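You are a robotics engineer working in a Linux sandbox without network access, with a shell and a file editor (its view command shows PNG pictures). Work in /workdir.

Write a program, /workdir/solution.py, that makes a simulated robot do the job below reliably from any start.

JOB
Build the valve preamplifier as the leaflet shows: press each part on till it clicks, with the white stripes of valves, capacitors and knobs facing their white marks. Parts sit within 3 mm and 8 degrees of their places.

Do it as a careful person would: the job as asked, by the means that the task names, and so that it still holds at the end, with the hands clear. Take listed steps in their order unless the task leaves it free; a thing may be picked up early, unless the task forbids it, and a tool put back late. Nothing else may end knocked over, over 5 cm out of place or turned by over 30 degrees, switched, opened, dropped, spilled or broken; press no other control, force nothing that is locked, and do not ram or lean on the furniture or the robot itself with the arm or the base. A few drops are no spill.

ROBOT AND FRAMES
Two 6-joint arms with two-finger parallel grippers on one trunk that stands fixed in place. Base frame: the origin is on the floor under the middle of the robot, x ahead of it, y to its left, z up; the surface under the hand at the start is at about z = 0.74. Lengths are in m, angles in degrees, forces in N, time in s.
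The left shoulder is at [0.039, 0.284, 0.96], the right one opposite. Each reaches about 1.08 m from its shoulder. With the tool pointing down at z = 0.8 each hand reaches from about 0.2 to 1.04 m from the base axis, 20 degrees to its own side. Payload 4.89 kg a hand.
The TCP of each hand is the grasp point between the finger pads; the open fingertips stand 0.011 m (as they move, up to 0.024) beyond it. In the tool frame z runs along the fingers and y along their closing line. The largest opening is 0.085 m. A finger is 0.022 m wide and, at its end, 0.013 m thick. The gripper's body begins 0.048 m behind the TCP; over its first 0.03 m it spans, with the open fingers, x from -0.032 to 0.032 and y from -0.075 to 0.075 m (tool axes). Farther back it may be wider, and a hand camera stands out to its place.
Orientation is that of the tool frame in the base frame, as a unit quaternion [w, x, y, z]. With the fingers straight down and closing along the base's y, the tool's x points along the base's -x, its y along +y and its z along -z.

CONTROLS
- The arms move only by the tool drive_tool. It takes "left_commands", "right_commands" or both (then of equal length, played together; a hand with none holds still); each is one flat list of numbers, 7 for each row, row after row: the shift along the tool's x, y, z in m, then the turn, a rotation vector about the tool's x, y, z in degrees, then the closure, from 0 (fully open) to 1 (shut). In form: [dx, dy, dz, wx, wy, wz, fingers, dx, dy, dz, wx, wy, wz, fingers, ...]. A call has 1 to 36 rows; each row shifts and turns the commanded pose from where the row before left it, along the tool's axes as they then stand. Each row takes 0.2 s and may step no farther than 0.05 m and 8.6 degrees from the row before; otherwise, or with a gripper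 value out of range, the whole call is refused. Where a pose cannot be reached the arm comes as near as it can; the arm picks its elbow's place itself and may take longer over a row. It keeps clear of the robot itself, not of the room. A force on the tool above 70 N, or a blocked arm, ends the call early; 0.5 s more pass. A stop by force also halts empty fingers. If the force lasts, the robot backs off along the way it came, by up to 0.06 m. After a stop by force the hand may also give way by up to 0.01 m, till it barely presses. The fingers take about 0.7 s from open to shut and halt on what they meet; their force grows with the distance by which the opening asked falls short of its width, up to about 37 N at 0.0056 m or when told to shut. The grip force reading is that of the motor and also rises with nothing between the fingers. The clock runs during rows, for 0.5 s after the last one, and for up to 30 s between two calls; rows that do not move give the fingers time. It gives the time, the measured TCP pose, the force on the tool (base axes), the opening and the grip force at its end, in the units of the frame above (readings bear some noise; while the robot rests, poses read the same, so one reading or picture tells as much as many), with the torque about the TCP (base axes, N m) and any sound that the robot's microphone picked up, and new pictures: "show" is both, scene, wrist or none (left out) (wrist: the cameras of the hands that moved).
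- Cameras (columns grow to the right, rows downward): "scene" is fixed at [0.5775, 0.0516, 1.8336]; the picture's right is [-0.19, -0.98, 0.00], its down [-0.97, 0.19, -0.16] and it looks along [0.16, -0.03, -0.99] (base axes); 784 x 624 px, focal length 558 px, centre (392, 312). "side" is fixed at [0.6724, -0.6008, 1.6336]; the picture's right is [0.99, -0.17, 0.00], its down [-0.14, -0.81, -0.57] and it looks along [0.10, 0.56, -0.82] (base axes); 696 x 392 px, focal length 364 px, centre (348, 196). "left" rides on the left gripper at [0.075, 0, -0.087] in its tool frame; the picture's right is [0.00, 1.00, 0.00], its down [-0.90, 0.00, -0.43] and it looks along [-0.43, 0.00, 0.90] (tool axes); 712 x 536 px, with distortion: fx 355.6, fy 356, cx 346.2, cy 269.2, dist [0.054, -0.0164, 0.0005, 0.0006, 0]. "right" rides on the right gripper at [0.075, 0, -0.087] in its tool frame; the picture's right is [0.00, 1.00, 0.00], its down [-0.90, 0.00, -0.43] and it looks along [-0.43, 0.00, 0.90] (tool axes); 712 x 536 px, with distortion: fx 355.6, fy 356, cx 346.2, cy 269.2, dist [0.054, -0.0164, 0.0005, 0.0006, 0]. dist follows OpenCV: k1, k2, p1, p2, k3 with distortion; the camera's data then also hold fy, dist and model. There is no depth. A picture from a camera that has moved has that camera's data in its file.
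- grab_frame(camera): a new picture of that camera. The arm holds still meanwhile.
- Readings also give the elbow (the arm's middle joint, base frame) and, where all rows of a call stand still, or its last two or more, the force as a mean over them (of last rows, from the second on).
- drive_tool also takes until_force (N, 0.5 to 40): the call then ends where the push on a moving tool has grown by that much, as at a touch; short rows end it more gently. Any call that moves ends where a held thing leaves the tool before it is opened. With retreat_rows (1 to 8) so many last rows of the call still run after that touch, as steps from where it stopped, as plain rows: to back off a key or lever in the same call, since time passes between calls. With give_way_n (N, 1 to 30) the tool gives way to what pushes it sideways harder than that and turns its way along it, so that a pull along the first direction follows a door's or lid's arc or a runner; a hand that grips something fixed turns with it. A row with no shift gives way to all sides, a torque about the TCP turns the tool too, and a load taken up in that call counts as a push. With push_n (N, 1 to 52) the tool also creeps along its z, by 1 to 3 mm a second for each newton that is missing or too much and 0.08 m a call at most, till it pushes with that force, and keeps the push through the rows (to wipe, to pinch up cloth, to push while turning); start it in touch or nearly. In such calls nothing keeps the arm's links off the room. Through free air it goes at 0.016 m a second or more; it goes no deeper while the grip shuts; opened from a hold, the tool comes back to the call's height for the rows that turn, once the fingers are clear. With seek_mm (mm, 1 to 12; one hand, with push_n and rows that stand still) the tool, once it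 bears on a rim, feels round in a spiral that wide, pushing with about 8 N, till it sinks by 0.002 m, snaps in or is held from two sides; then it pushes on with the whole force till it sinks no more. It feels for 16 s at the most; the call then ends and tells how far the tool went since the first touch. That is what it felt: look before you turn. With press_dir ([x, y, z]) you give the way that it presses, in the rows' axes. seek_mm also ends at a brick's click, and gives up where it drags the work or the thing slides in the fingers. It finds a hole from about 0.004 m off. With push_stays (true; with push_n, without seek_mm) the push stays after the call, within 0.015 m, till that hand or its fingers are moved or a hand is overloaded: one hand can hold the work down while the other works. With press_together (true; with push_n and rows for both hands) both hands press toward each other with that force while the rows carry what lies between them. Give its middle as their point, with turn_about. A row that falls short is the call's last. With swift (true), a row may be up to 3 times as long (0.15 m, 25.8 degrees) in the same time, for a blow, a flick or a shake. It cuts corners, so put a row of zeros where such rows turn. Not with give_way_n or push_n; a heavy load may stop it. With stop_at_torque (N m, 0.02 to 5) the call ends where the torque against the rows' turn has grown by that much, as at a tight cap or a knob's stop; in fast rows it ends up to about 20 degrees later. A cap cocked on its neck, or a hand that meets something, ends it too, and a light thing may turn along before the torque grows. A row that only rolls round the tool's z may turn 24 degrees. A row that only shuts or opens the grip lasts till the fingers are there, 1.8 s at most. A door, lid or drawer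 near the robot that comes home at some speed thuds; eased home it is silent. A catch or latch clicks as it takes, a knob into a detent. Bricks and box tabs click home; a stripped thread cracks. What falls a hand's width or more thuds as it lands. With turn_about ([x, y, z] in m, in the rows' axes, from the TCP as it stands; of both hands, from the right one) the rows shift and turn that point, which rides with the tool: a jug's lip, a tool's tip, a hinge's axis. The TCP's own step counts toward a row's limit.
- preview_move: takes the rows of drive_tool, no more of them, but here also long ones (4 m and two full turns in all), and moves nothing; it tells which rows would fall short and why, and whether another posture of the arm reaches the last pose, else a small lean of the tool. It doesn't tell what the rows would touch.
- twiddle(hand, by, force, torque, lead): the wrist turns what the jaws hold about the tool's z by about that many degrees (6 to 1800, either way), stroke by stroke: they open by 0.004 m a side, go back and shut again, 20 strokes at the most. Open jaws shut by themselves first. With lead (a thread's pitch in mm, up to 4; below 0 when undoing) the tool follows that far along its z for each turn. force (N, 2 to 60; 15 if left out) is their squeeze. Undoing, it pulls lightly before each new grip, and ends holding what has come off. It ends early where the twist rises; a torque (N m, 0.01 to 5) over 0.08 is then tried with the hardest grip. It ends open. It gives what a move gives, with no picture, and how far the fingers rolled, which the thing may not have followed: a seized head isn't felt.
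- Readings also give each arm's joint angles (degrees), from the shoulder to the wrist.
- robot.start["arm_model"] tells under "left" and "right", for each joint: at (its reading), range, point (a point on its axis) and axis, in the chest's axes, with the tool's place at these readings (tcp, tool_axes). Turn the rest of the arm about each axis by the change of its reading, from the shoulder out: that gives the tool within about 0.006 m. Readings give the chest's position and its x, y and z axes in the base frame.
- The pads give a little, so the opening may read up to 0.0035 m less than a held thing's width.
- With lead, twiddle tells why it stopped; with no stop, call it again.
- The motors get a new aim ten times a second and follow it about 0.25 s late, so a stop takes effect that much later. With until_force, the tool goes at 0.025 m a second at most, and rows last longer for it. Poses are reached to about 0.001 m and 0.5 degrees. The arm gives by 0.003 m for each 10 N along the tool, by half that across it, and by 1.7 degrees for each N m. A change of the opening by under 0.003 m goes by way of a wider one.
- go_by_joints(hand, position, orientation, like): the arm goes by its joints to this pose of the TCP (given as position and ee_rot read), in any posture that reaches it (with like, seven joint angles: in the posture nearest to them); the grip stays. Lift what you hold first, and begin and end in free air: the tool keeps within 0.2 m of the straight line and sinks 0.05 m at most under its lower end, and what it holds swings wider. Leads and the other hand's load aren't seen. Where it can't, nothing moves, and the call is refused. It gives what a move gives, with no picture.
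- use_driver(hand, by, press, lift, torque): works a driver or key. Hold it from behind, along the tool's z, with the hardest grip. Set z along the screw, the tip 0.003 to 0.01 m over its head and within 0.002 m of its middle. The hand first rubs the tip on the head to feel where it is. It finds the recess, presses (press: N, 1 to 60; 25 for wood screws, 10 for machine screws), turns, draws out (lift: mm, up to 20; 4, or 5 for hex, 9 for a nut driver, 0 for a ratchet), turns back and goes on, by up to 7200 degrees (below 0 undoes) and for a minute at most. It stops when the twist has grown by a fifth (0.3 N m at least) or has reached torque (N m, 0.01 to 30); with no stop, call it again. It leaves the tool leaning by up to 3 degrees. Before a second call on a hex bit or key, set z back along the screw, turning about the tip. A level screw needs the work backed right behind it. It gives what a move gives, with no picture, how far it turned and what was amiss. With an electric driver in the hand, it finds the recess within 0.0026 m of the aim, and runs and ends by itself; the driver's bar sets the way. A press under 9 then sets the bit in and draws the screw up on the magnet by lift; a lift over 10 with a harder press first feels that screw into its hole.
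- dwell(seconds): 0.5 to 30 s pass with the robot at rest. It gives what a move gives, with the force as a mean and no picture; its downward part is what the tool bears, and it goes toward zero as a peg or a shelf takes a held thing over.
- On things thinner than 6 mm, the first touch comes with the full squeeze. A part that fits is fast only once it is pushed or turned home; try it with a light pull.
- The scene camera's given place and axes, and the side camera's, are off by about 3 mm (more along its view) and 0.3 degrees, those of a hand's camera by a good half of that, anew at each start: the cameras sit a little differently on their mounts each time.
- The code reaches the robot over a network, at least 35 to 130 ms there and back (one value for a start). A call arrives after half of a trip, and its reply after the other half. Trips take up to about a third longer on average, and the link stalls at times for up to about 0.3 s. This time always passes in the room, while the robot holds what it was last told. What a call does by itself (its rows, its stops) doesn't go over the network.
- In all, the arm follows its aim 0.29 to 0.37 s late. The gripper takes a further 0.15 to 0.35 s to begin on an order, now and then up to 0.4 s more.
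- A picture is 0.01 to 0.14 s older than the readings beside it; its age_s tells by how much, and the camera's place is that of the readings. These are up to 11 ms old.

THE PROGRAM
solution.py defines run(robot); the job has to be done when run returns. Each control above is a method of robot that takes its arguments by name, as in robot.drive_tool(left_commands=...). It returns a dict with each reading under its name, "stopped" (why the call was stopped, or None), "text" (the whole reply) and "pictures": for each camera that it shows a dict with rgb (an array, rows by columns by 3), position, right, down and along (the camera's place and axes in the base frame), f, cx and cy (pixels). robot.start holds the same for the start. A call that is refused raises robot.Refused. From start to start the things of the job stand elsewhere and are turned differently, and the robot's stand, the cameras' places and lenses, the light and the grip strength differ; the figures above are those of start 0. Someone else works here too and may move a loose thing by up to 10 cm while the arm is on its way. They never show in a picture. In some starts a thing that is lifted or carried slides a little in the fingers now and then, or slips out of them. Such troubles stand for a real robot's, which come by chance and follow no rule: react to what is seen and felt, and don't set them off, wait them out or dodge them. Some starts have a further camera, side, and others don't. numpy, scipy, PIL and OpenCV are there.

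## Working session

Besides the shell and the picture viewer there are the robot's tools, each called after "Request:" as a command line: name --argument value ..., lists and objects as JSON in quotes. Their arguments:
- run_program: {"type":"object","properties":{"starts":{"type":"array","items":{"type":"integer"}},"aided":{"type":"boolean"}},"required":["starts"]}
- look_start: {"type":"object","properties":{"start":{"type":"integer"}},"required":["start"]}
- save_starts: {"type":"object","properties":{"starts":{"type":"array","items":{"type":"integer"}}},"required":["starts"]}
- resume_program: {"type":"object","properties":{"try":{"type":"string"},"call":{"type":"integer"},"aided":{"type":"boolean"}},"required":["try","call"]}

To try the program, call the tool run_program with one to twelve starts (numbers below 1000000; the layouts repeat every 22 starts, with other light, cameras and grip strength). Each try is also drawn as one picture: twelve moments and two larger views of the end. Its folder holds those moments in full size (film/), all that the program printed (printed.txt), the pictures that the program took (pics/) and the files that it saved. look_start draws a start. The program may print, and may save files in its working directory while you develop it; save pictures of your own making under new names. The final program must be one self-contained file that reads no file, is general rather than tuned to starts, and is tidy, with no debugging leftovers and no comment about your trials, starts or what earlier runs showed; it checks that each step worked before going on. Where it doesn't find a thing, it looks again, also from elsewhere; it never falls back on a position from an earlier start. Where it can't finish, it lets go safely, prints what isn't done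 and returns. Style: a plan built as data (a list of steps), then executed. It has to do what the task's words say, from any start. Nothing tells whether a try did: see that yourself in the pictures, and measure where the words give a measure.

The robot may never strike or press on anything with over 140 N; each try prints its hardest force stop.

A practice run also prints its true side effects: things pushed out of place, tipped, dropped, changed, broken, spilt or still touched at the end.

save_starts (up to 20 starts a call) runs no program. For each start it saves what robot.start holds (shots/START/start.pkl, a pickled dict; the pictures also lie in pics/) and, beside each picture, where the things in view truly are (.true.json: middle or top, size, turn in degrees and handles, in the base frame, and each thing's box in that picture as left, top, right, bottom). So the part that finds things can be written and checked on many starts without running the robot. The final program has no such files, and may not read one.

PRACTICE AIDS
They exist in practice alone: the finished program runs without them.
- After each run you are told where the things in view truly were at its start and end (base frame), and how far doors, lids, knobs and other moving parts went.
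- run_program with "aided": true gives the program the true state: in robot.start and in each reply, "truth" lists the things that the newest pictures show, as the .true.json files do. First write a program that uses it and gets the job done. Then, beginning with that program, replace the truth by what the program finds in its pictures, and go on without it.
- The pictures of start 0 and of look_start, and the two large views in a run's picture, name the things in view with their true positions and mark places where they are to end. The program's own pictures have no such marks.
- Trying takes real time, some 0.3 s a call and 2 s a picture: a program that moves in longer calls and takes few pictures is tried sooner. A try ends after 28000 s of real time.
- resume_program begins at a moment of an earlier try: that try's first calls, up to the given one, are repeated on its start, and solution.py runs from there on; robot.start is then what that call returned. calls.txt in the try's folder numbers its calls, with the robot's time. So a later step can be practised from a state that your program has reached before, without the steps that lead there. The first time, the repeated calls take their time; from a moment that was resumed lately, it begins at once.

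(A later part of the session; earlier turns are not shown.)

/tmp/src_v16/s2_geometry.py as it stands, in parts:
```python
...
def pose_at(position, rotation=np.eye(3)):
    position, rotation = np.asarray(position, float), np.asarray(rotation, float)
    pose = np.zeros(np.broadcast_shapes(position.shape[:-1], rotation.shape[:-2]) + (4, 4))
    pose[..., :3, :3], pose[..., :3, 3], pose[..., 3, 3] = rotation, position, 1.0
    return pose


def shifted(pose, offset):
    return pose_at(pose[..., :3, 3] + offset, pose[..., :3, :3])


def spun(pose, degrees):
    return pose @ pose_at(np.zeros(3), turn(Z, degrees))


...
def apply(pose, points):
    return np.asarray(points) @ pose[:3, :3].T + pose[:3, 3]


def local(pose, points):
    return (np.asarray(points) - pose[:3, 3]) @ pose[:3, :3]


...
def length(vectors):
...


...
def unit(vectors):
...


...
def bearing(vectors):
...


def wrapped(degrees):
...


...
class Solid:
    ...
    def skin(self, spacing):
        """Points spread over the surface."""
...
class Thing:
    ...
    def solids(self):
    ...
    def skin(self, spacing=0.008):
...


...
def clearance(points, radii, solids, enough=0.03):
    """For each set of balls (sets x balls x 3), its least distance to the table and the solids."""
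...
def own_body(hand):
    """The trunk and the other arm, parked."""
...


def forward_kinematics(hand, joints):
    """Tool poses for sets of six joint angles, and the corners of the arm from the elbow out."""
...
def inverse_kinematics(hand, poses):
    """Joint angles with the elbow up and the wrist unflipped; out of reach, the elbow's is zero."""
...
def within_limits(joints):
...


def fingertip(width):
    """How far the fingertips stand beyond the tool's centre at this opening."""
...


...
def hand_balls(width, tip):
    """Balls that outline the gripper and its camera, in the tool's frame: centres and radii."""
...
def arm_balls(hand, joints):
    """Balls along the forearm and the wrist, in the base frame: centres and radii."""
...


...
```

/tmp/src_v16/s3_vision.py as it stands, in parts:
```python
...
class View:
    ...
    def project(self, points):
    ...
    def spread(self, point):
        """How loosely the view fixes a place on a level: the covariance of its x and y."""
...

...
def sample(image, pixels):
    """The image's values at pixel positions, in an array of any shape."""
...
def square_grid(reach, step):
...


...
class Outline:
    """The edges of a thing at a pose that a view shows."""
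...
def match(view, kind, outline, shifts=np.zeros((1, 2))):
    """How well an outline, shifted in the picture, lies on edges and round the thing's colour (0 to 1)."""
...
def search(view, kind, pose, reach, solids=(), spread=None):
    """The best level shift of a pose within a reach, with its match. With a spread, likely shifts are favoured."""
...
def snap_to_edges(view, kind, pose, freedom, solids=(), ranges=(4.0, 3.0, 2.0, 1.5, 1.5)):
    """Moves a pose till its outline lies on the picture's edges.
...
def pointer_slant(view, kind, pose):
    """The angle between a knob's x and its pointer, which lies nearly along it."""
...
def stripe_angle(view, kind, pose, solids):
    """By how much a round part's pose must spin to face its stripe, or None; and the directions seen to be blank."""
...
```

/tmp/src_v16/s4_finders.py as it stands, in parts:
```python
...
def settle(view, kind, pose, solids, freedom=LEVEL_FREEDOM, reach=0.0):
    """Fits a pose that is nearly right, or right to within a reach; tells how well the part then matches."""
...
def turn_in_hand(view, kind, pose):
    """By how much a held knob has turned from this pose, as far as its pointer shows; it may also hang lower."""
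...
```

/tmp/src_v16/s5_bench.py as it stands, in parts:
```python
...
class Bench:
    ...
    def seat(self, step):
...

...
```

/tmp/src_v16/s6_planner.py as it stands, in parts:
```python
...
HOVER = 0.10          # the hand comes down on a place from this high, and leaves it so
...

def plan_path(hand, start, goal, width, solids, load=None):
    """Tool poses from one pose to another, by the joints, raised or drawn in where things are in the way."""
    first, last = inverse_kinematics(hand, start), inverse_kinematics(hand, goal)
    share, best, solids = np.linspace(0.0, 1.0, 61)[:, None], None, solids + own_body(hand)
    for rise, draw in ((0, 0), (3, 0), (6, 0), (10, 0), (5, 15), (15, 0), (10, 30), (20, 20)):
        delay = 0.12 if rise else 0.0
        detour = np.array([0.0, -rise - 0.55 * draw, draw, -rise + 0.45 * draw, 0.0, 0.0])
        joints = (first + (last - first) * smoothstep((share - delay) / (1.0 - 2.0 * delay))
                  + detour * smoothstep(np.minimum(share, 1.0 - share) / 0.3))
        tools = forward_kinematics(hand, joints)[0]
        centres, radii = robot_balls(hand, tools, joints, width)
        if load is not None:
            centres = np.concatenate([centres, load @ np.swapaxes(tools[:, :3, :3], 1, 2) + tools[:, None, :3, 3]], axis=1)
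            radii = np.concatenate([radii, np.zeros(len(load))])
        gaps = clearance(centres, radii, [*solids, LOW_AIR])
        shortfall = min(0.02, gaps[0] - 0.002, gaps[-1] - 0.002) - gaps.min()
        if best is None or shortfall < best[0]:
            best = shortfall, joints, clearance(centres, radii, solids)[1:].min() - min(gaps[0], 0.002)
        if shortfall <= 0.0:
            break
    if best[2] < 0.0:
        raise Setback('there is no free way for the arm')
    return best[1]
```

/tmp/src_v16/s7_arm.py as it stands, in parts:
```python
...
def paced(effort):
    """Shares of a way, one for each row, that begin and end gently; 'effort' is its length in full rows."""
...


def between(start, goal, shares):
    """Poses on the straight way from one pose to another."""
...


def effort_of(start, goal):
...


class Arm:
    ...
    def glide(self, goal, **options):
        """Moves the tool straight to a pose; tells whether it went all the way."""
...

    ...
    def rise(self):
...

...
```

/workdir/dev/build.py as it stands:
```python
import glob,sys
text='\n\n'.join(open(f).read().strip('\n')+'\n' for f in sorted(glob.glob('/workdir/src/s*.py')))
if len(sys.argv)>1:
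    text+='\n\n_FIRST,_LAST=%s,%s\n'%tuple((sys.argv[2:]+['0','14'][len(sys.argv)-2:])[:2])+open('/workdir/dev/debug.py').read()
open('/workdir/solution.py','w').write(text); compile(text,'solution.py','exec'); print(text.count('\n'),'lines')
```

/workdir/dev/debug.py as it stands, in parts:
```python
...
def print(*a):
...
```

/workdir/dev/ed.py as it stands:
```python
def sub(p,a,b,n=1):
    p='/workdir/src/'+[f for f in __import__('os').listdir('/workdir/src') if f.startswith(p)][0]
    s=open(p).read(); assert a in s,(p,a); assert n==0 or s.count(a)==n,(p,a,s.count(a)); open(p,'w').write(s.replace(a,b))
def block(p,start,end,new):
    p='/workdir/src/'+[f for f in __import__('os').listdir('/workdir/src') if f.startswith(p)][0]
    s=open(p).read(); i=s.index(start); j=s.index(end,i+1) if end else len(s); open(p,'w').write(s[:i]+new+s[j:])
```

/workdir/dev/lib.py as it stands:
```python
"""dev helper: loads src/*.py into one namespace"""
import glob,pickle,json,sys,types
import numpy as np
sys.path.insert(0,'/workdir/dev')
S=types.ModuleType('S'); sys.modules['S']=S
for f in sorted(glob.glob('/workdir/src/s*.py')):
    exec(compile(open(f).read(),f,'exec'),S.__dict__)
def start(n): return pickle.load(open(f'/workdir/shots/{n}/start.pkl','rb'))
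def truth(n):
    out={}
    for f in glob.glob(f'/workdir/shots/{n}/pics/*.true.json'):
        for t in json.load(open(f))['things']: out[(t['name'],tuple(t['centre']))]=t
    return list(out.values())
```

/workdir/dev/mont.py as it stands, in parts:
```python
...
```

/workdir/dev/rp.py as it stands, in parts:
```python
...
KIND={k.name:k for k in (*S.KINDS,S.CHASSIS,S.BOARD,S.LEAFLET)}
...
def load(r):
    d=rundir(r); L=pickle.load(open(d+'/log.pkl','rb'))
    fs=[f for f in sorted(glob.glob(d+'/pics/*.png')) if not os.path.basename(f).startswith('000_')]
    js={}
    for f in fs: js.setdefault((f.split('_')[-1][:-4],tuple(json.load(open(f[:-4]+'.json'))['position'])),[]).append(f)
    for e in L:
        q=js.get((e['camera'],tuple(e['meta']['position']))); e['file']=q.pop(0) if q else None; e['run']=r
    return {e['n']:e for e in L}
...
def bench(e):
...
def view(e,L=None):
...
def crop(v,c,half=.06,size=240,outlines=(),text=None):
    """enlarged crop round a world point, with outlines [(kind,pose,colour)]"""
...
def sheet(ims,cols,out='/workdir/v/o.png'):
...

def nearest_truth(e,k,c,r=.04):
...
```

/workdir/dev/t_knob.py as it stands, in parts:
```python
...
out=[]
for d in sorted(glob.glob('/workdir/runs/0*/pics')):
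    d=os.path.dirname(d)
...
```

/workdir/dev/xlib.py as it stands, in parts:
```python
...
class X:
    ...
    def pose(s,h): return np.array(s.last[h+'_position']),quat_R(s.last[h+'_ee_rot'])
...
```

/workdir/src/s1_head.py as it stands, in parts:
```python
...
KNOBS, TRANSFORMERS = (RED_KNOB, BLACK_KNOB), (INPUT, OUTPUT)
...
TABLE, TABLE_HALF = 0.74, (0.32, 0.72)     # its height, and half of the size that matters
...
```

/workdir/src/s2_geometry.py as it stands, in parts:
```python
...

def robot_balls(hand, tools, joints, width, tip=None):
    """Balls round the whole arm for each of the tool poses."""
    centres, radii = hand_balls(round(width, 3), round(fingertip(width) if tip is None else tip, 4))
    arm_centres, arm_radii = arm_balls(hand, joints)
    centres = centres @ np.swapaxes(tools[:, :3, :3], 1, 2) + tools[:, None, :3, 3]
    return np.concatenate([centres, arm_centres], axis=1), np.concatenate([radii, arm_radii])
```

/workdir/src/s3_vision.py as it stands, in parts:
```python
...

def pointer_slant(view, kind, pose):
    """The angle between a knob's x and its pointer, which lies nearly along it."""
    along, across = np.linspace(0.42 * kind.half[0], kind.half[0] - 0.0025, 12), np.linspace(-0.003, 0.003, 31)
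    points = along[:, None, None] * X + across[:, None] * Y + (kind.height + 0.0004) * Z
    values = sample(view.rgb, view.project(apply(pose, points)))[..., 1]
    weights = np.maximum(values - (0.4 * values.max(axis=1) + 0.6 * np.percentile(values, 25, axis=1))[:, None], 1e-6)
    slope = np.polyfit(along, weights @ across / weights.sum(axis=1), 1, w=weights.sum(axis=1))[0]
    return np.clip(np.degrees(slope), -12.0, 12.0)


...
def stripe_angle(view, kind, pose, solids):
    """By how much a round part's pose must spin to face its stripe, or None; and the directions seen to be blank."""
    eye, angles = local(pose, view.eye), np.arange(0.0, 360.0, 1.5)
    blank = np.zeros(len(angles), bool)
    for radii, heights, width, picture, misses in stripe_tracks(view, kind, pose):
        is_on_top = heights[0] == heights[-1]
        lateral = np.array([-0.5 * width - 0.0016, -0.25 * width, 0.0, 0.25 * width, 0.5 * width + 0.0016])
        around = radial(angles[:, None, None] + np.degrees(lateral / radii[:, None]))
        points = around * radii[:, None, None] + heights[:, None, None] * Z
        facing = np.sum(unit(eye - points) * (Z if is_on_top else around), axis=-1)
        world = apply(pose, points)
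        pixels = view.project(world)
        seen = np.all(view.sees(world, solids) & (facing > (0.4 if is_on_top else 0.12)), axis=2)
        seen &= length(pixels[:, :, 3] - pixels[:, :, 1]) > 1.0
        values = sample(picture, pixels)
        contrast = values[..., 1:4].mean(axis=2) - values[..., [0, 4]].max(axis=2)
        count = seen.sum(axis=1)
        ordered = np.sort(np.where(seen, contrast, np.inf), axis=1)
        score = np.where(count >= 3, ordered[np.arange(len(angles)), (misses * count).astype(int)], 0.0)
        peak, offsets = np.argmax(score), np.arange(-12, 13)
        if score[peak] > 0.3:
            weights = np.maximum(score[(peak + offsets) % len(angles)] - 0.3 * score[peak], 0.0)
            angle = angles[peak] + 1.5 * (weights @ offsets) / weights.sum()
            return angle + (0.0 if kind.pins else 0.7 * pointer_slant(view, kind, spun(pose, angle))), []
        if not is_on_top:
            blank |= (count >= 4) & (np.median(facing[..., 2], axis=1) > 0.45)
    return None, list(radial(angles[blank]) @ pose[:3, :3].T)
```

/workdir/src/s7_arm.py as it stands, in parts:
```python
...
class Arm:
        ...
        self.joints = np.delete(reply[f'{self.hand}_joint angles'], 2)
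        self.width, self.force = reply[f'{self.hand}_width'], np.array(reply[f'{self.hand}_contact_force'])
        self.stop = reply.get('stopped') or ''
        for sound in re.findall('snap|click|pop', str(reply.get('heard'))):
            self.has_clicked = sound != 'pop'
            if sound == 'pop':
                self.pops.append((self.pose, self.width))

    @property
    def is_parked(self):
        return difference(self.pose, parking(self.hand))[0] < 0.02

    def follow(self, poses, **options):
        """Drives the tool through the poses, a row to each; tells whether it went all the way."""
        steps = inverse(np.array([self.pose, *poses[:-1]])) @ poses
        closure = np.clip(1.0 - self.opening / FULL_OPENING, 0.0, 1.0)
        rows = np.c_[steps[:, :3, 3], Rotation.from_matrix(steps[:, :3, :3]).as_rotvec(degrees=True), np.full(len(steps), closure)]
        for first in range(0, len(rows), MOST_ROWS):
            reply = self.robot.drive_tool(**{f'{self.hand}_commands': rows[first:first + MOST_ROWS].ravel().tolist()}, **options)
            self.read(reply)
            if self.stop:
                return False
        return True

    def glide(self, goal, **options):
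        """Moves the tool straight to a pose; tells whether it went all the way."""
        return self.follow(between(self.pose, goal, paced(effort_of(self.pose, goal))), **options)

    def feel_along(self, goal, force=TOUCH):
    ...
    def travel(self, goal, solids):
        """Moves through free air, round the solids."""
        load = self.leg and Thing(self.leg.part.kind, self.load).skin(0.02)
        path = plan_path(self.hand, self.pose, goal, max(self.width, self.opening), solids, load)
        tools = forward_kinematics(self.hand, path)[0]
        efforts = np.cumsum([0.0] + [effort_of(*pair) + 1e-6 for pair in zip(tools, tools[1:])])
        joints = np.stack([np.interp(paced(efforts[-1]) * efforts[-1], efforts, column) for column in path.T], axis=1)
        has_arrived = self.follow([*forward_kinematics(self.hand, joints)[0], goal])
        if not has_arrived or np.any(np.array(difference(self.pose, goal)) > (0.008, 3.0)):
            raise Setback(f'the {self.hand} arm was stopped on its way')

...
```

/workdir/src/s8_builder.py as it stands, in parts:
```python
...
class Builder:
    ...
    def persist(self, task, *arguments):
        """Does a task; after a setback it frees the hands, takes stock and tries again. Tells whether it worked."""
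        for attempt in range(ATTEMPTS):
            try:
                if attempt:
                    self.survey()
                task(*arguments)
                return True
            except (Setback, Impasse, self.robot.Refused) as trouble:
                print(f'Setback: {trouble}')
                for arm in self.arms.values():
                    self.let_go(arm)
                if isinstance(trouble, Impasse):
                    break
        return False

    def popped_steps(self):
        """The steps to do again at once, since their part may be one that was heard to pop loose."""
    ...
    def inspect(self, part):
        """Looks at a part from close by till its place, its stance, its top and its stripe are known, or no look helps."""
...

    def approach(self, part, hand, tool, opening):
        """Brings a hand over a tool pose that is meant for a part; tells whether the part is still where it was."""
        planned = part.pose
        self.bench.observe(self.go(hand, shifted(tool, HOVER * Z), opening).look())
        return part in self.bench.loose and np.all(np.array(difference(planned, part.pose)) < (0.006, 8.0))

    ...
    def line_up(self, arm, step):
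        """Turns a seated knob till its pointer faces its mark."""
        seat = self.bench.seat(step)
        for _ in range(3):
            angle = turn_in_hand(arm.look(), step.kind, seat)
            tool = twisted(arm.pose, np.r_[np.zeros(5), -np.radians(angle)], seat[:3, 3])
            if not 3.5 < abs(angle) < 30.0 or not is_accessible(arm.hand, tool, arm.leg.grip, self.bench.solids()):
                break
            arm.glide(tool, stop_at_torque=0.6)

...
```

```bash
cd /workdir; cat > dev/t_knob2.py <<'E'
from rp import *
import pickle
cases=[]
for d in sorted(glob.glob('/workdir/runs/0*/pics')):
    d=os.path.dirname(d)
    if not os.path.exists(d+'/log.pkl'): continue
    r=(int(os.path.basename(d)[:3]),int(d.split('start')[1]))
    if r[0]<18: continue
    L=load(r)
    for n,e in L.items():
        if not ('line_up' in e['by'] or 'deliver' in e['by']) or not e['file'] or not e['truth']: continue
        b=bench(e); k=b.held.kind; P=e['arm']['pose']@e['arm']['load']
        if k not in S.KNOBS: continue
        st=min((s for s in S.PLAN if s.kind is k),key=lambda s:S.length(b.seat(s)[:3,3]-P[:3,3])); seat=b.seat(st) if 'line_up' in e['by'] else P
        t=nearest_truth(e,k,seat[:3,3]+[0,0,.01])
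        if not t: continue
        true=S.wrapped(t['yaw']+90-S.bearing(seat[:3,0]))
        m=e['arm']['mount']
        cases.append(dict(r=r,n=n,e=e,kind=k.name,seat=seat,true=true,seated='line_up' in e['by'],t=t))
pickle.dump(cases,open('/tmp/knob_cases.pkl','wb')); print(len(cases))
ims=[]
for c in cases:
    if (c['r'],c['n']) in [((22,174),406),((18,161),278),((18,160),318),((18,163),295),((22,170),306),((19,175),351),((19,155),362),((18,159),284)]:
        v=view(c['e']); k=KIND[c['kind']]; pose=c['seat']
        slides = [pose @ S.pose_at(-drop * S.Z) for drop in np.arange(-0.003, 0.018, 0.001)]
        nearest = max(slides, key=lambda slide: S.match(v, k, S.Outline(v, k, slide))[0])
        freedom = np.vstack([pose[:3, :3] * [0.0007, 0.0007, 0.002], np.zeros((3, 3))])
        score, shown = S.snap_to_edges(v, k, nearest, freedom, ranges=(8, 6, 4, 3, 2))
        g=S.square_grid(.02,.0001); pts=S.apply(shown,np.concatenate([g,np.full(g.shape[:2]+(1,),k.height+.0004)],-1))
        im=S.sample(v.rgb,v.project(pts)); im=np.clip(im/np.percentile(im,99)*255,0,255).astype(np.uint8)[...,::-1].transpose(1,0,2)[::-1].copy()
        cv2.circle(im,(200,200),int(k.half[0]*1e4),(0,255,0),1); cv2.line(im,(200,200),(int(200+200*np.cos(np.radians(c['true']))),int(200-200*np.sin(np.radians(c['true'])))),(255,255,0),1)
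        cv2.putText(im,'%s %d true %.1f seen %.1f'%(c['r'],c['n'],c['true'],S.turn_in_hand(v,k,pose)),(3,15),0,.5,(0,255,255),1); ims.append(im)
        print(c['r'],((shown[:3,3]-pose[:3,3])*1000).round(1),score)
sheet(ims,4)
E
dev/dv t_knob2.py
```

```text
245
(18, 159) [ 0.9  0.1 -0.7] 0.9457554789324996
(18, 160) [ 0.9  0.1 -1.7] 0.9558414345305044
(18, 161) [ 0.6 -0.4 -1.4] 0.9537432032818347
(18, 163) [ 0.4  0.4 -0.9] 0.6607647158934162
(19, 155) [ 0.   0.7 -1.1] 0.9593323392780986
(19, 175) [ 0.2  0.6 -1.4] 0.6102120758354157
(22, 170) [ 0.5  0.3 -1.1] 0.9805674638347022
(22, 174) [ 0.4  0.6 -0.8] 0.9584723850848279
```

View /workdir/v/o.png

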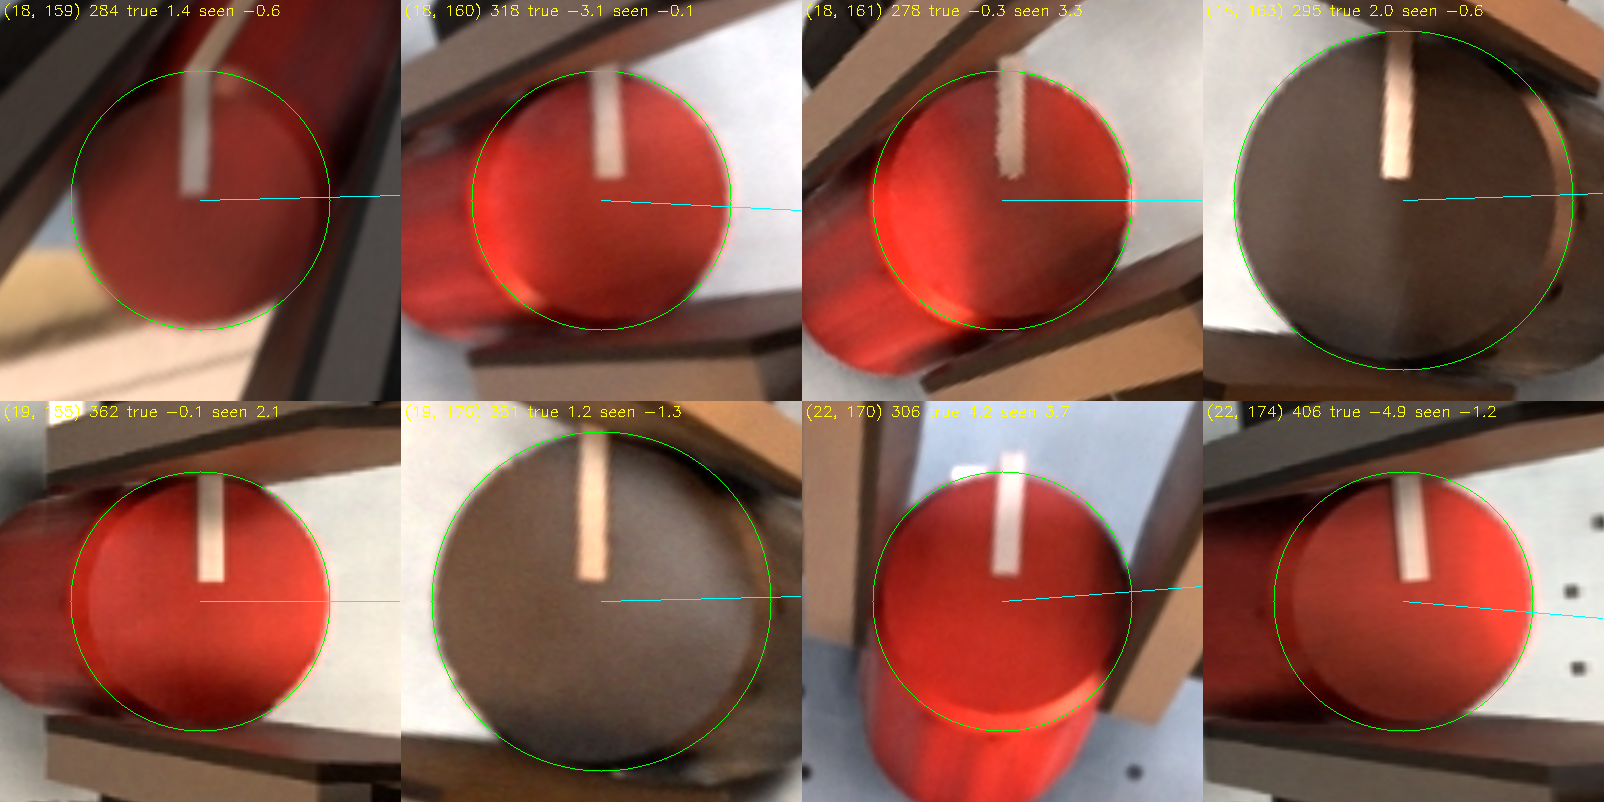

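```bash
cd /workdir; cat > dev/t_knob3.py <<'E'
from rp import *
import pickle
cases=pickle.load(open('/tmp/knob_cases.pkl','rb'))
def slant(view,kind,pose,lo=.3,hi=.0015,w=.0035,n=16,thr=.5):
    along, across = np.linspace(lo * kind.half[0], kind.half[0] - hi, n), np.linspace(-w, w, 41)
    points = along[:, None, None] * S.X + across[:, None] * S.Y + (kind.height + 0.0004) * S.Z
    values = S.sample(view.rgb, view.project(S.apply(pose, points)))[..., 1]
    weights = np.maximum(values - (thr * values.max(axis=1) + (1-thr) * np.percentile(values, 25, axis=1))[:, None], 1e-6)
    mid=weights @ across / weights.sum(axis=1)
    i,j=np.triu_indices(n,n//3)
    return np.degrees(np.median((mid[j]-mid[i])/(along[j]-along[i])))
R=[]
for c in cases:
    v=view(c['e']); k=KIND[c['kind']]; pose=c['seat']
    slides = [pose @ S.pose_at(-drop * S.Z) for drop in np.arange(-0.003, 0.018, 0.001)]
    nearest = max(slides, key=lambda slide: S.match(v, k, S.Outline(v, k, slide))[0])
    freedom = np.vstack([pose[:3, :3] * [0.0007, 0.0007, 0.002], np.zeros((3, 3))])
    score, shown = S.snap_to_edges(v, k, nearest, freedom, ranges=(8, 6, 4, 3, 2))
    a=S.stripe_angle(v,k,shown,[])[0]
    if a is None: print('none',c['r'],c['n'],score); continue
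    a=S.wrapped(a); p=S.spun(shown,a)
    row=[a,a+S.pointer_slant(v,k,p),a+slant(v,k,p),a+slant(v,k,p,.35,.002),a+slant(v,k,p,.3,.002,.003),a+slant(v,k,p,.25,.0015,.0035,24,.4)]
    R.append([c['seated'],k is S.RED_KNOB,score,*(np.array(row)-c['true'])])
    if score<S.FOUND or abs(row[2]-c['true'])>2: print(c['r'],c['n'],k.name,c['seated'],'score %.2f true %.1f'%(score,c['true']),np.round(row,1))
R=np.array(R); print(S.FOUND)
for se in (0,1):
  for red in (0,1):
    E=R[(R[:,0]==se)&(R[:,1]==red)][:,3:]; print('seated' if se else 'carried','red' if red else 'black',len(E),'rms',np.sqrt((E**2).mean(0)).round(2),'max',np.abs(E).max(0).round(1))
E
dev/dv t_knob3.py
```

```text
none (18, 160) 355 0.7917060476084036
(18, 161) 278 red knob True score 0.95 true -0.3 [3.3 2.3 2.2 2.5 2.2 1.6]
none (19, 163) 372 0.7668076619661222
none (19, 163) 377 0.6433193830864121
none (19, 175) 375 0.8957385667446465
none (19, 175) 379 0.7094366736030273
(22, 165) 246 red knob False score 0.97 true -0.4 [2.9 1.8 1.7 2.  2.  1.5]
none (22, 168) 332 0.7090749643066332
none (22, 168) 337 0.5932157609013966
none (22, 170) 283 0.9594078657205269
none (22, 171) 319 0.854194320543022
none (22, 171) 324 0.6829949788179503
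(22, 174) 416 red knob False score 0.89 true 138.7 [-0.9 -0.2 -0.9 -0.8 -0.8 -0.8]
none (22, 174) 475 0.763237547788453
none (22, 174) 481 0.6736273129213203
0.52
carried black 59 rms [0.98 0.62 0.61 0.63 0.62 0.58] max [2.8 1.9 1.8 1.7 1.8 1.8]
carried red 62 rms [17.77 17.66 17.73 17.73 17.73 17.72] max [139.6 138.9 139.5 139.4 139.5 139.4]
seated black 54 rms [0.97 0.63 0.65 0.69 0.66 0.6 ] max [2.5 1.6 1.5 1.8 1.4 1.4]
seated red 58 rms [1.25 0.79 0.66 0.74 0.69 0.58] max [3.7 2.6 2.4 2.7 2.4 1.9]
```

```bash
cd /workdir; dev/dv <<'E'
from rp import *
import pickle
cases=pickle.load(open('/tmp/knob_cases.pkl','rb'))
ims=[]
for c in cases:
    if (c['r'],c['n']) in [((18,160),355),((19,163),372),((19,163),377),((19,175),375),((19,175),379),((22,168),332),((22,168),337),((22,170),283),((22,171),319),((22,171),324),((22,174),481),((22,174),416)]:
        v=view(c['e']); k=KIND[c['kind']]; pose=c['seat']
        slides = [pose @ S.pose_at(-drop * S.Z) for drop in np.arange(-0.003, 0.018, 0.001)]
        nearest = max(slides, key=lambda slide: S.match(v, k, S.Outline(v, k, slide))[0])
        freedom = np.vstack([pose[:3, :3] * [0.0007, 0.0007, 0.002], np.zeros((3, 3))])
        score, shown = S.snap_to_edges(v, k, nearest, freedom, ranges=(8, 6, 4, 3, 2))
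        im=crop(v,S.apply(pose,[0,0,.015]),.035,360,[(k,shown,(0,255,0))],'%s %d true %.1f'%(c['r'],c['n'],c['true']))
        ims.append(im)
sheet(ims,4)
E
```

```text
(no output)
```

View /workdir/v/o.png

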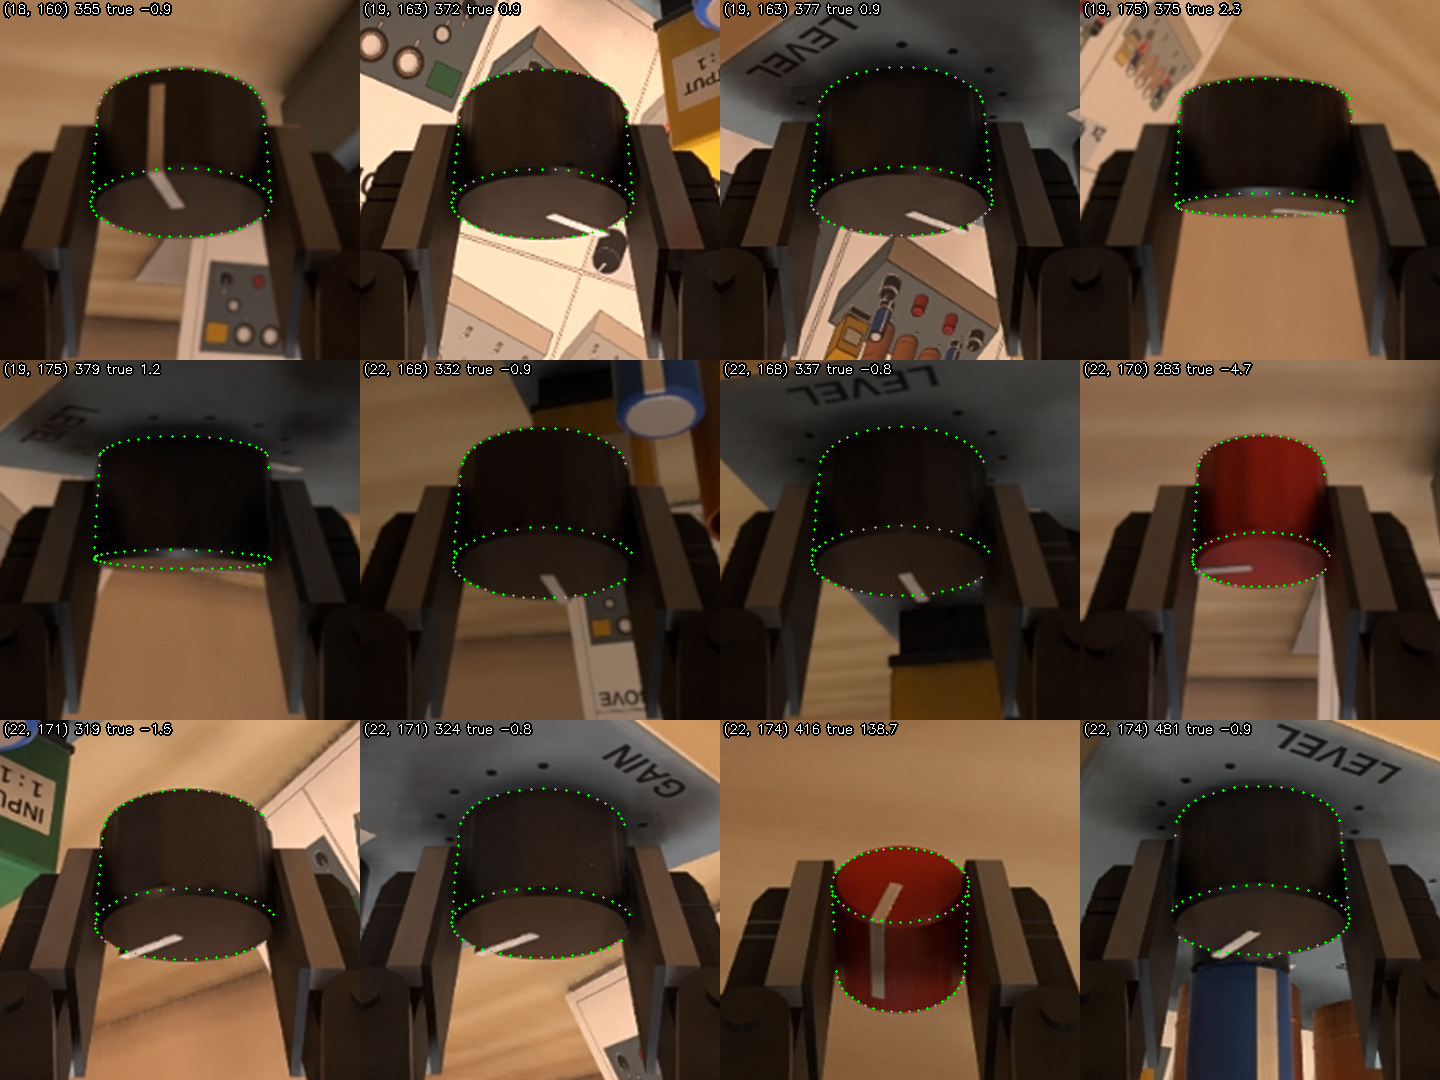

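```bash
cd /workdir; cat > dev/t_knob4.py <<'E'
from rp import *
import pickle,inspect
cases=pickle.load(open('/tmp/knob_cases.pkl','rb'))
src=inspect.getsource(S.stripe_angle).replace('(0.4 if is_on_top else 0.12)','(0.15 if is_on_top else 0.12)').replace('0.7 * pointer_slant','0.0 * pointer_slant')
ns=dict(vars(S)); exec(src,ns); raw=ns['stripe_angle']
def slant(view,kind,pose,lo=.25,hi=.0015,w=.0035,n=24,thr=.4):
    along, across = np.linspace(lo * kind.half[0], kind.half[0] - hi, n), np.linspace(-w, w, 41)
    points = along[:, None, None] * S.X + across[:, None] * S.Y + (kind.height + 0.0004) * S.Z
    values = S.sample(view.rgb, view.project(S.apply(pose, points)))[..., 1]
    weights = np.maximum(values - (thr * values.max(axis=1) + (1-thr) * np.percentile(values, 25, axis=1))[:, None], 1e-6)
    mid=weights @ across / weights.sum(axis=1)
    i,j=np.triu_indices(n,n//3)
    return np.degrees(np.median((mid[j]-mid[i])/(along[j]-along[i])))
def row(v,k,shown,true,tag):
    a=raw(v,k,shown,[])[0]
    top=S.apply(shown,[0,0,k.height]); facing=S.unit(v.eye-top)@shown[:3,2]
    if a is None: print('none',tag,round(facing,2)); return
    a=S.wrapped(a); p=S.spun(shown,a); s0=S.pointer_slant(v,k,p); s1=slant(v,k,p); s2=slant(v,k,S.spun(p,s1)) 
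    R.append([S.length(v.eye-top),facing,k is S.RED_KNOB,*S.wrapped(np.array([a,a+.7*s0,a+s0,a+.7*s1,a+.85*s1,a+s1,a+s1+s2])-true)])
    if facing<.42 and R[-1][0]<.13: print(tag,np.round(R[-1],2))
R=[]
for c in cases:
    if abs(c['true'])>30: continue
    v=view(c['e']); k=KIND[c['kind']]; pose=c['seat']
    slides = [pose @ S.pose_at(-drop * S.Z) for drop in np.arange(-0.003, 0.018, 0.001)]
    nearest = max(slides, key=lambda slide: S.match(v, k, S.Outline(v, k, slide))[0])
    freedom = np.vstack([pose[:3, :3] * [0.0007, 0.0007, 0.002], np.zeros((3, 3))])
    score, shown = S.snap_to_edges(v, k, nearest, freedom, ranges=(8, 6, 4, 3, 2))
    row(v,k,shown,c['true'],(c['r'],c['n']))
for r in sorted({c['r'] for c in cases}):
    L=load(r)
    for n,e in L.items():
        if 'approach' not in e['by'] or not e['file']: continue
        b=bench(e); v=None
        for p in b.loose:
            if p.kind in S.KNOBS and p.is_upright and S.length(p.centre-e['meta']['position'])<.3:
                v=v or view(e,L); sol=b.solids(p,b.board); t=nearest_truth(e,p.kind,p.centre,.01)
                if not t or t['tilt']>5 or S.Outline(v,p.kind,p.pose,sol).share<.9: continue
                sc,pose=S.settle(v,p.kind,S.search(v,p.kind,p.pose,.012,sol,p.spread+v.spread(p.centre)+1e-6*np.eye(2))[1],sol)
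                if sc>S.FOUND: row(v,p.kind,pose,S.wrapped(t['yaw']+90-S.bearing(pose[:3,0])),(r,n,'far'))
R=np.array(R); np.save('/tmp/knobR.npy',R)
print('cols: pos, .7old, old, .7new, .85new, new, new twice')
for name,m in (('hand',(R[:,0]<.13)&(R[:,1]>.4)),('hand graze',(R[:,0]<.13)&(R[:,1]<=.4)&(R[:,1]>.3)),('<.21',(R[:,0]>=.13)&(R[:,0]<.21)&(R[:,1]>.4)),('>.21',(R[:,0]>=.21)&(R[:,1]>.4)),('far graze',(R[:,0]>=.13)&(R[:,1]<=.4))):
  for red in (0,1):
    E=R[m&(R[:,2]==red)][:,3:]
    if len(E): print(name,'red' if red else 'black',len(E),'rms',np.sqrt((E**2).mean(0)).round(2),'max',np.abs(E).max(0).round(1))
E
dev/dv t_knob4.py | cut -c1-170
```

```text
((18, 160), 355) [0.13 0.37 0.   2.48 1.08 0.48 0.9  0.56 0.22 0.23]
((19, 163), 372) [ 0.13  0.37  0.   -5.95 -1.7   0.12 -1.84 -0.96 -0.08 -0.04]
((19, 163), 377) [ 0.13  0.37  0.   -6.43 -1.78  0.21 -1.92 -0.96  0.01  0.04]
none ((19, 175), 375) 0.12
none ((19, 175), 379) 0.1
((22, 168), 332) [ 0.12  0.37  0.   -1.92 -0.46  0.17 -0.66 -0.39 -0.12 -0.14]
((22, 168), 337) [ 0.12  0.37  0.   -1.93  0.09  0.96 -0.27  0.09  0.45  0.43]
((22, 170), 283) [ 0.13  0.39  1.   13.32  4.92  1.32  5.42  3.73  2.04  1.89]
((22, 171), 319) [0.12 0.38 0.   7.2  3.08 1.31 3.17 2.3  1.44 1.52]
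((22, 171), 324) [ 0.12  0.37  0.    5.69  1.12 -0.84  1.76  0.91  0.07  0.1 ]
((22, 174), 475) [0.13 0.37 0.   4.71 1.42 0.01 1.8  1.18 0.56 0.58]
((22, 174), 481) [ 0.12  0.37  0.    5.28  1.53 -0.08  1.95  1.24  0.52  0.52]
none ((18, 159), 202, 'far') 0.43
cols: pos, .7old, old, .7new, .85new, new, new twice
hand black 109 rms [2.53 0.99 0.65 1.01 0.76 0.63 0.59] max [6.  2.8 1.9 2.7 2.2 1.8 1.8]
hand red 118 rms [3.39 1.28 0.83 1.2  0.81 0.6  0.59] max [9.4 4.2 2.6 3.8 2.6 1.9 1.8]
hand graze black 9 rms [4.99 1.58 0.64 1.78 1.12 0.57 0.6 ] max [7.2 3.1 1.3 3.2 2.3 1.4 1.5]
hand graze red 1 rms [13.32  4.92  1.32  5.42  3.73  2.04  1.89] max [13.3  4.9  1.3  5.4  3.7  2.   1.9]
<.21 black 31 rms [1.49 0.57 0.37 0.57 0.43 0.36 0.36] max [4.1 1.8 0.9 1.8 1.3 0.8 0.8]
<.21 red 14 rms [1.82 0.81 0.74 0.7  0.55 0.51 0.53] max [3.5 1.7 1.3 1.4 1.  0.9 0.9]
>.21 black 133 rms [2.17 0.73 0.53 0.74 0.51 0.42 0.43] max [6.5 2.1 1.6 1.9 1.4 1.1 1.1]
>.21 red 129 rms [2.09 0.76 0.67 0.76 0.55 0.47 0.47] max [5.5 2.  2.4 2.1 1.7 1.3 1.3]
```

```bash
cd /workdir; python3 - <<'E'
import sys; sys.path.insert(0,'/workdir/dev')
from ed import *
sub('s3',"(facing > (0.4 if is_on_top else 0.12))","(facing > (0.3 if kind in KNOBS else 0.4 if is_on_top else 0.12))")
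sub('s3',"0.7 * pointer_slant(view","pointer_slant(view")
sub('s3',"np.linspace(0.42 * kind.half[0], kind.half[0] - 0.0025, 12), np.linspace(-0.003, 0.003, 31)","np.linspace(0.25 * kind.half[0], kind.half[0] - 0.0015, 24), np.linspace(-0.0035, 0.0035, 41)")
sub('s3','''    slope = np.polyfit(along, weights @ across / weights.sum(axis=1), 1, w=weights.sum(axis=1))[0]
    return np.clip(np.degrees(slope), -12.0, 12.0)''','''    middles, (inner, outer) = weights @ across / weights.sum(axis=1), np.triu_indices(len(along), 8)
    slope = np.median((middles[outer] - middles[inner]) / (along[outer] - along[inner]))
    return np.clip(np.degrees(slope), -15.0, 15.0)''')
sub('s8',"if not 3.5 < abs(angle) < 30.0","if not 3.0 < abs(angle) < 30.0")
E
python3 dev/build.py; dev/dv t_knob.py | tail -8
cat > dev/t_edge.py <<'E'
from rp import *
import pickle
legs=[]
for f in sorted(glob.glob('/workdir/runs/0*/log.pkl')):
    d=os.path.dirname(f); r=(int(os.path.basename(d)[:3]),int(d.split('start')[1]))
    if r[0] not in (18,22): continue
    L=pickle.load(open(f,'rb'))
    for a,e in zip(L,L[1:]):
        if 'approach' in a['by'] and 'deliver' in e['by'] and a['camera']==e['camera']:
            legs.append((r,e['n'],e['camera'],a['arm']['pose'],e))
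pickle.dump(legs,open('/tmp/legs.pkl','wb'))
R=[]
for r,n,hand,start,e in legs:
    b=bench(e); k=b.held.kind; load=e['arm']['load']
    path=S.plan_path(hand,start,e['arm']['pose'],e['arm']['width'],b.solids(),S.Thing(k,load).skin(.02))
    c=(S.forward_kinematics(hand,path)[0]@load)@[0,0,k.height/2,1]; ins=S.local(b.table.pose,c[:,:3])[:,0]+S.TABLE_HALF[0]
    R.append([ins[0],ins[-1],ins.min(),c[:,2].max()-S.TABLE,c[:,0].max()])
    if ins.min()<min(ins[0],ins[-1],.12)-.015: print(r,n,k.name,np.round(R[-1],3))
R=np.array(R); print(len(R)); print('start inset pct',np.percentile(R[:,0],[5,10,25,50,75]).round(3),'goal',np.percentile(R[:,1],[5,10,25,50]).round(3),'top',np.percentile(R[:,3],[10,50,90,99]).round(3), 'x max',np.percentile(R[:,4],[50,90,97]).round(3))
E
dev/dv t_edge.py
```

```text
2390 lines
(18, 161) 278 red knob true -0.3 seen 1.7 tilt 0
(18, 163) 295 black knob true 2.0 seen 0.3 tilt 0
(18, 175) 247 black knob true 3.1 seen 2.7 tilt 0
(19, 163) 343 black knob true 0.8 seen -0.7 tilt 0
(22, 170) 306 red knob true 4.2 seen 3.5 tilt 0
(22, 174) 406 red knob true -4.9 seen -4.0 tilt 16
red knob 58 true sd 1.15 err sd 0.59 max 1.9 zeros 0
black knob 59 true sd 0.89 err sd 0.64 max 1.6 zeros 1
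(18, 164) 57 capacitor [ 0.032  0.093 -0.021  0.219  0.706]
(18, 164) 212 capacitor [0.154 0.093 0.071 0.188 0.766]
(18, 175) 189 capacitor [0.088 0.086 0.06  0.211 0.712]
(22, 165) 215 capacitor [0.06  0.095 0.038 0.199 0.705]
(22, 173) 253 capacitor [0.141 0.111 0.084 0.18  0.753]
(22, 174) 351 capacitor [0.147 0.123 0.103 0.227 0.802]
(22, 177) 253 capacitor [0.137 0.082 0.045 0.289 0.793]
432
start inset pct [0.026 0.041 0.079 0.146 0.274] goal [0.093 0.111 0.136 0.189] top [0.163 0.199 0.224 0.252] x max [0.859 0.974 1.015]
```

```bash
cd /workdir; python3 - <<'E'
import sys; sys.path.insert(0,'/workdir/dev')
from ed import *
sub('s2','''def robot_balls(hand, tools, joints, width, tip=None):
    """Balls round the whole arm for each of the tool poses."""
    centres, radii = hand_balls(round(width, 3), round(fingertip(width) if tip is None else tip, 4))
    arm_centres, arm_radii = arm_balls(hand, joints)
    centres = centres @ np.swapaxes(tools[:, :3, :3], 1, 2) + tools[:, None, :3, 3]
    return np.concatenate([centres, arm_centres], axis=1), np.concatenate([radii, arm_radii])''',
'''def robot_balls(hand, tools, joints, width, tip=None, load=np.zeros((0, 3))):
    """Balls round the whole arm, and points on its load, for each of the tool poses."""
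    centres, radii = hand_balls(round(width, 3), round(fingertip(width) if tip is None else tip, 4))
    arm_centres, arm_radii = arm_balls(hand, joints)
    centres = np.vstack([centres, load]) @ np.swapaxes(tools[:, :3, :3], 1, 2) + tools[:, None, :3, 3]
    return np.concatenate([centres, arm_centres], axis=1), np.concatenate([radii, np.zeros(len(load)), arm_radii])''')
sub('s6','def plan_path(hand, start, goal, width, solids, load=None):','def plan_path(hand, start, goal, width, solids, load):')
sub('s6','''        centres, radii = robot_balls(hand, tools, joints, width)
        if load is not None:
            centres = np.concatenate([centres, load @ np.swapaxes(tools[:, :3, :3], 1, 2) + tools[:, None, :3, 3]], axis=1)
            radii = np.concatenate([radii, np.zeros(len(load))])
''','''        centres, radii = robot_balls(hand, tools, joints, width, load=load)
''')
open('/workdir/src/s6_planner.py','a').write('''

def plan_lift(hand, start, width, solids, load, table):
    """The corners of a way up for a gripped part. From near the table's edge or its back, it slants toward the middle."""
    depth = local(table.pose, start[:3, 3])[0]
    aside = np.clip(np.clip(depth, -0.15, 0.0) - depth, -0.10, 0.10) * table.pose[:3, 0]
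    for height in (0.025, 0.05, 0.075) if length(aside) > 0.03 else ():
        tools = shifted(start, np.linspace(height * Z, HOVER * Z + aside, 16))
        joints = inverse_kinematics(hand, tools)
        if within_limits(joints).all() and clearance(*robot_balls(hand, tools, joints, width, load=load), solids + own_body(hand)).min() > 0.015:
            return [tools[0], tools[-1]]
    return [shifted(start, HOVER * Z)]
''')
sub('s7','''    def follow(self, poses, **options):''','''    @property
    def load_skin(self):
        return Thing(self.leg.part.kind, self.load).skin(0.02) if self.leg else np.zeros((0, 3))

    def follow(self, poses, **options):''')
sub('s7','''    def glide(self, goal, **options):
        """Moves the tool straight to a pose; tells whether it went all the way."""
        return self.follow(between(self.pose, goal, paced(effort_of(self.pose, goal))), **options)
''','''    def glide(self, *goals, **options):
        """Moves the tool straight to each pose in turn; tells whether it went all the way."""
        ways = [between(start, goal, paced(effort_of(start, goal))) for start, goal in zip((self.pose, *goals), goals)]
        return self.follow(np.concatenate(ways), **options)
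''')
sub('s7','''        load = self.leg and Thing(self.leg.part.kind, self.load).skin(0.02)
        path = plan_path(self.hand, self.pose, goal, max(self.width, self.opening), solids, load)''','''        path = plan_path(self.hand, self.pose, goal, max(self.width, self.opening), solids, self.load_skin)''')
sub('s8','''                    return False
        arm.rise()
        return True''','''                    return False
        arm.glide(*plan_lift(leg.hand, arm.pose, arm.width, bench.solids(), arm.load_skin, bench.table))
        return True''')
E
grep -n "plan_path(" dev/*.py src/*.py | cut -c1-160; tail -30 src/s6_planner.py; python3 dev/build.py
dev/dv <<'E'
from rp import *
import pickle,collections
C=collections.Counter(); worst=[]
for r,n,hand,start,e in pickle.load(open('/tmp/legs.pkl','rb')):
    b=bench(e); k=b.held.kind; load=e['arm']['load']; sk=S.Thing(k,load).skin(.02); s0=S.shifted(start,-S.HOVER*S.Z)
    w=S.plan_lift(hand,s0,e['arm']['width'],b.solids(),sk,b.table); ins=S.local(b.table.pose,s0[:3,3])[0]+.32
    C[('edge<6' if ins<.06 else 'edge<14' if ins<.14 else 'far' if ins>.35 else 'mid',round(w[0][2,3]-s0[2,3],3))]+=1
    if len(w)>1:
        try:
            path=S.plan_path(hand,w[-1],e['arm']['pose'],e['arm']['width'],b.solids(),sk); t=S.forward_kinematics(hand,path)[0]
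            worst.append(S.clearance(*S.robot_balls(hand,t,path,e['arm']['width'],load=sk),b.solids()).min())
        except S.Setback: print('no way',r,n)
for k in sorted(C): print(k,C[k])
print(np.sort(worst)[:8].round(4))
E
```

```text
dev/t_edge.py:15:    path=S.plan_path(hand,start,e['arm']['pose'],e['arm']['width'],b.solids(),S.Thing(k,load).skin(.02))
src/s6_planner.py:439:def plan_path(hand, start, goal, width, solids, load):
src/s7_arm.py:99:        path = plan_path(self.hand, self.pose, goal, max(self.width, self.opening), solids, self.load_skin)
    first, last = inverse_kinematics(hand, start), inverse_kinematics(hand, goal)
    share, best, solids = np.linspace(0.0, 1.0, 61)[:, None], None, solids + own_body(hand)
    for rise, draw in ((0, 0), (3, 0), (6, 0), (10, 0), (5, 15), (15, 0), (10, 30), (20, 20)):
        delay = 0.12 if rise else 0.0
        detour = np.array([0.0, -rise - 0.55 * draw, draw, -rise + 0.45 * draw, 0.0, 0.0])
        joints = (first + (last - first) * smoothstep((share - delay) / (1.0 - 2.0 * delay))
                  + detour * smoothstep(np.minimum(share, 1.0 - share) / 0.3))
        tools = forward_kinematics(hand, joints)[0]
        centres, radii = robot_balls(hand, tools, joints, width, load=load)
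        gaps = clearance(centres, radii, [*solids, LOW_AIR])
        shortfall = min(0.02, gaps[0] - 0.002, gaps[-1] - 0.002) - gaps.min()
        if best is None or shortfall < best[0]:
            best = shortfall, joints, clearance(centres, radii, solids)[1:].min() - min(gaps[0], 0.002)
        if shortfall <= 0.0:
            break
    if best[2] < 0.0:
        raise Setback('there is no free way for the arm')
    return best[1]


def plan_lift(hand, start, width, solids, load, table):
    """The corners of a way up for a gripped part. From near the table's edge or its back, it slants toward the middle."""
    depth = local(table.pose, start[:3, 3])[0]
    aside = np.clip(np.clip(depth, -0.15, 0.0) - depth, -0.10, 0.10) * table.pose[:3, 0]
    for height in (0.025, 0.05, 0.075) if length(aside) > 0.03 else ():
        tools = shifted(start, np.linspace(height * Z, HOVER * Z + aside, 16))
        joints = inverse_kinematics(hand, tools)
        if within_limits(joints).all() and clearance(*robot_balls(hand, tools, joints, width, load=load), solids + own_body(hand)).min() > 0.015:
            return [tools[0], tools[-1]]
    return [shifted(start, HOVER * Z)]
2403 lines
('edge<14', np.float64(0.025)) 64
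('edge<14', np.float64(0.05)) 31
('edge<14', np.float64(0.075)) 9
('edge<14', np.float64(0.1)) 17
('edge<6', np.float64(0.025)) 30
('edge<6', np.float64(0.05)) 17
('edge<6', np.float64(0.075)) 12
('edge<6', np.float64(0.1)) 22
('far', np.float64(0.025)) 35
('far', np.float64(0.05)) 6
('far', np.float64(0.075)) 3
('far', np.float64(0.1)) 1
('mid', np.float64(0.1)) 185
[0.0124 0.0135 0.0142 0.015  0.015  0.0153 0.0154 0.0154]
```

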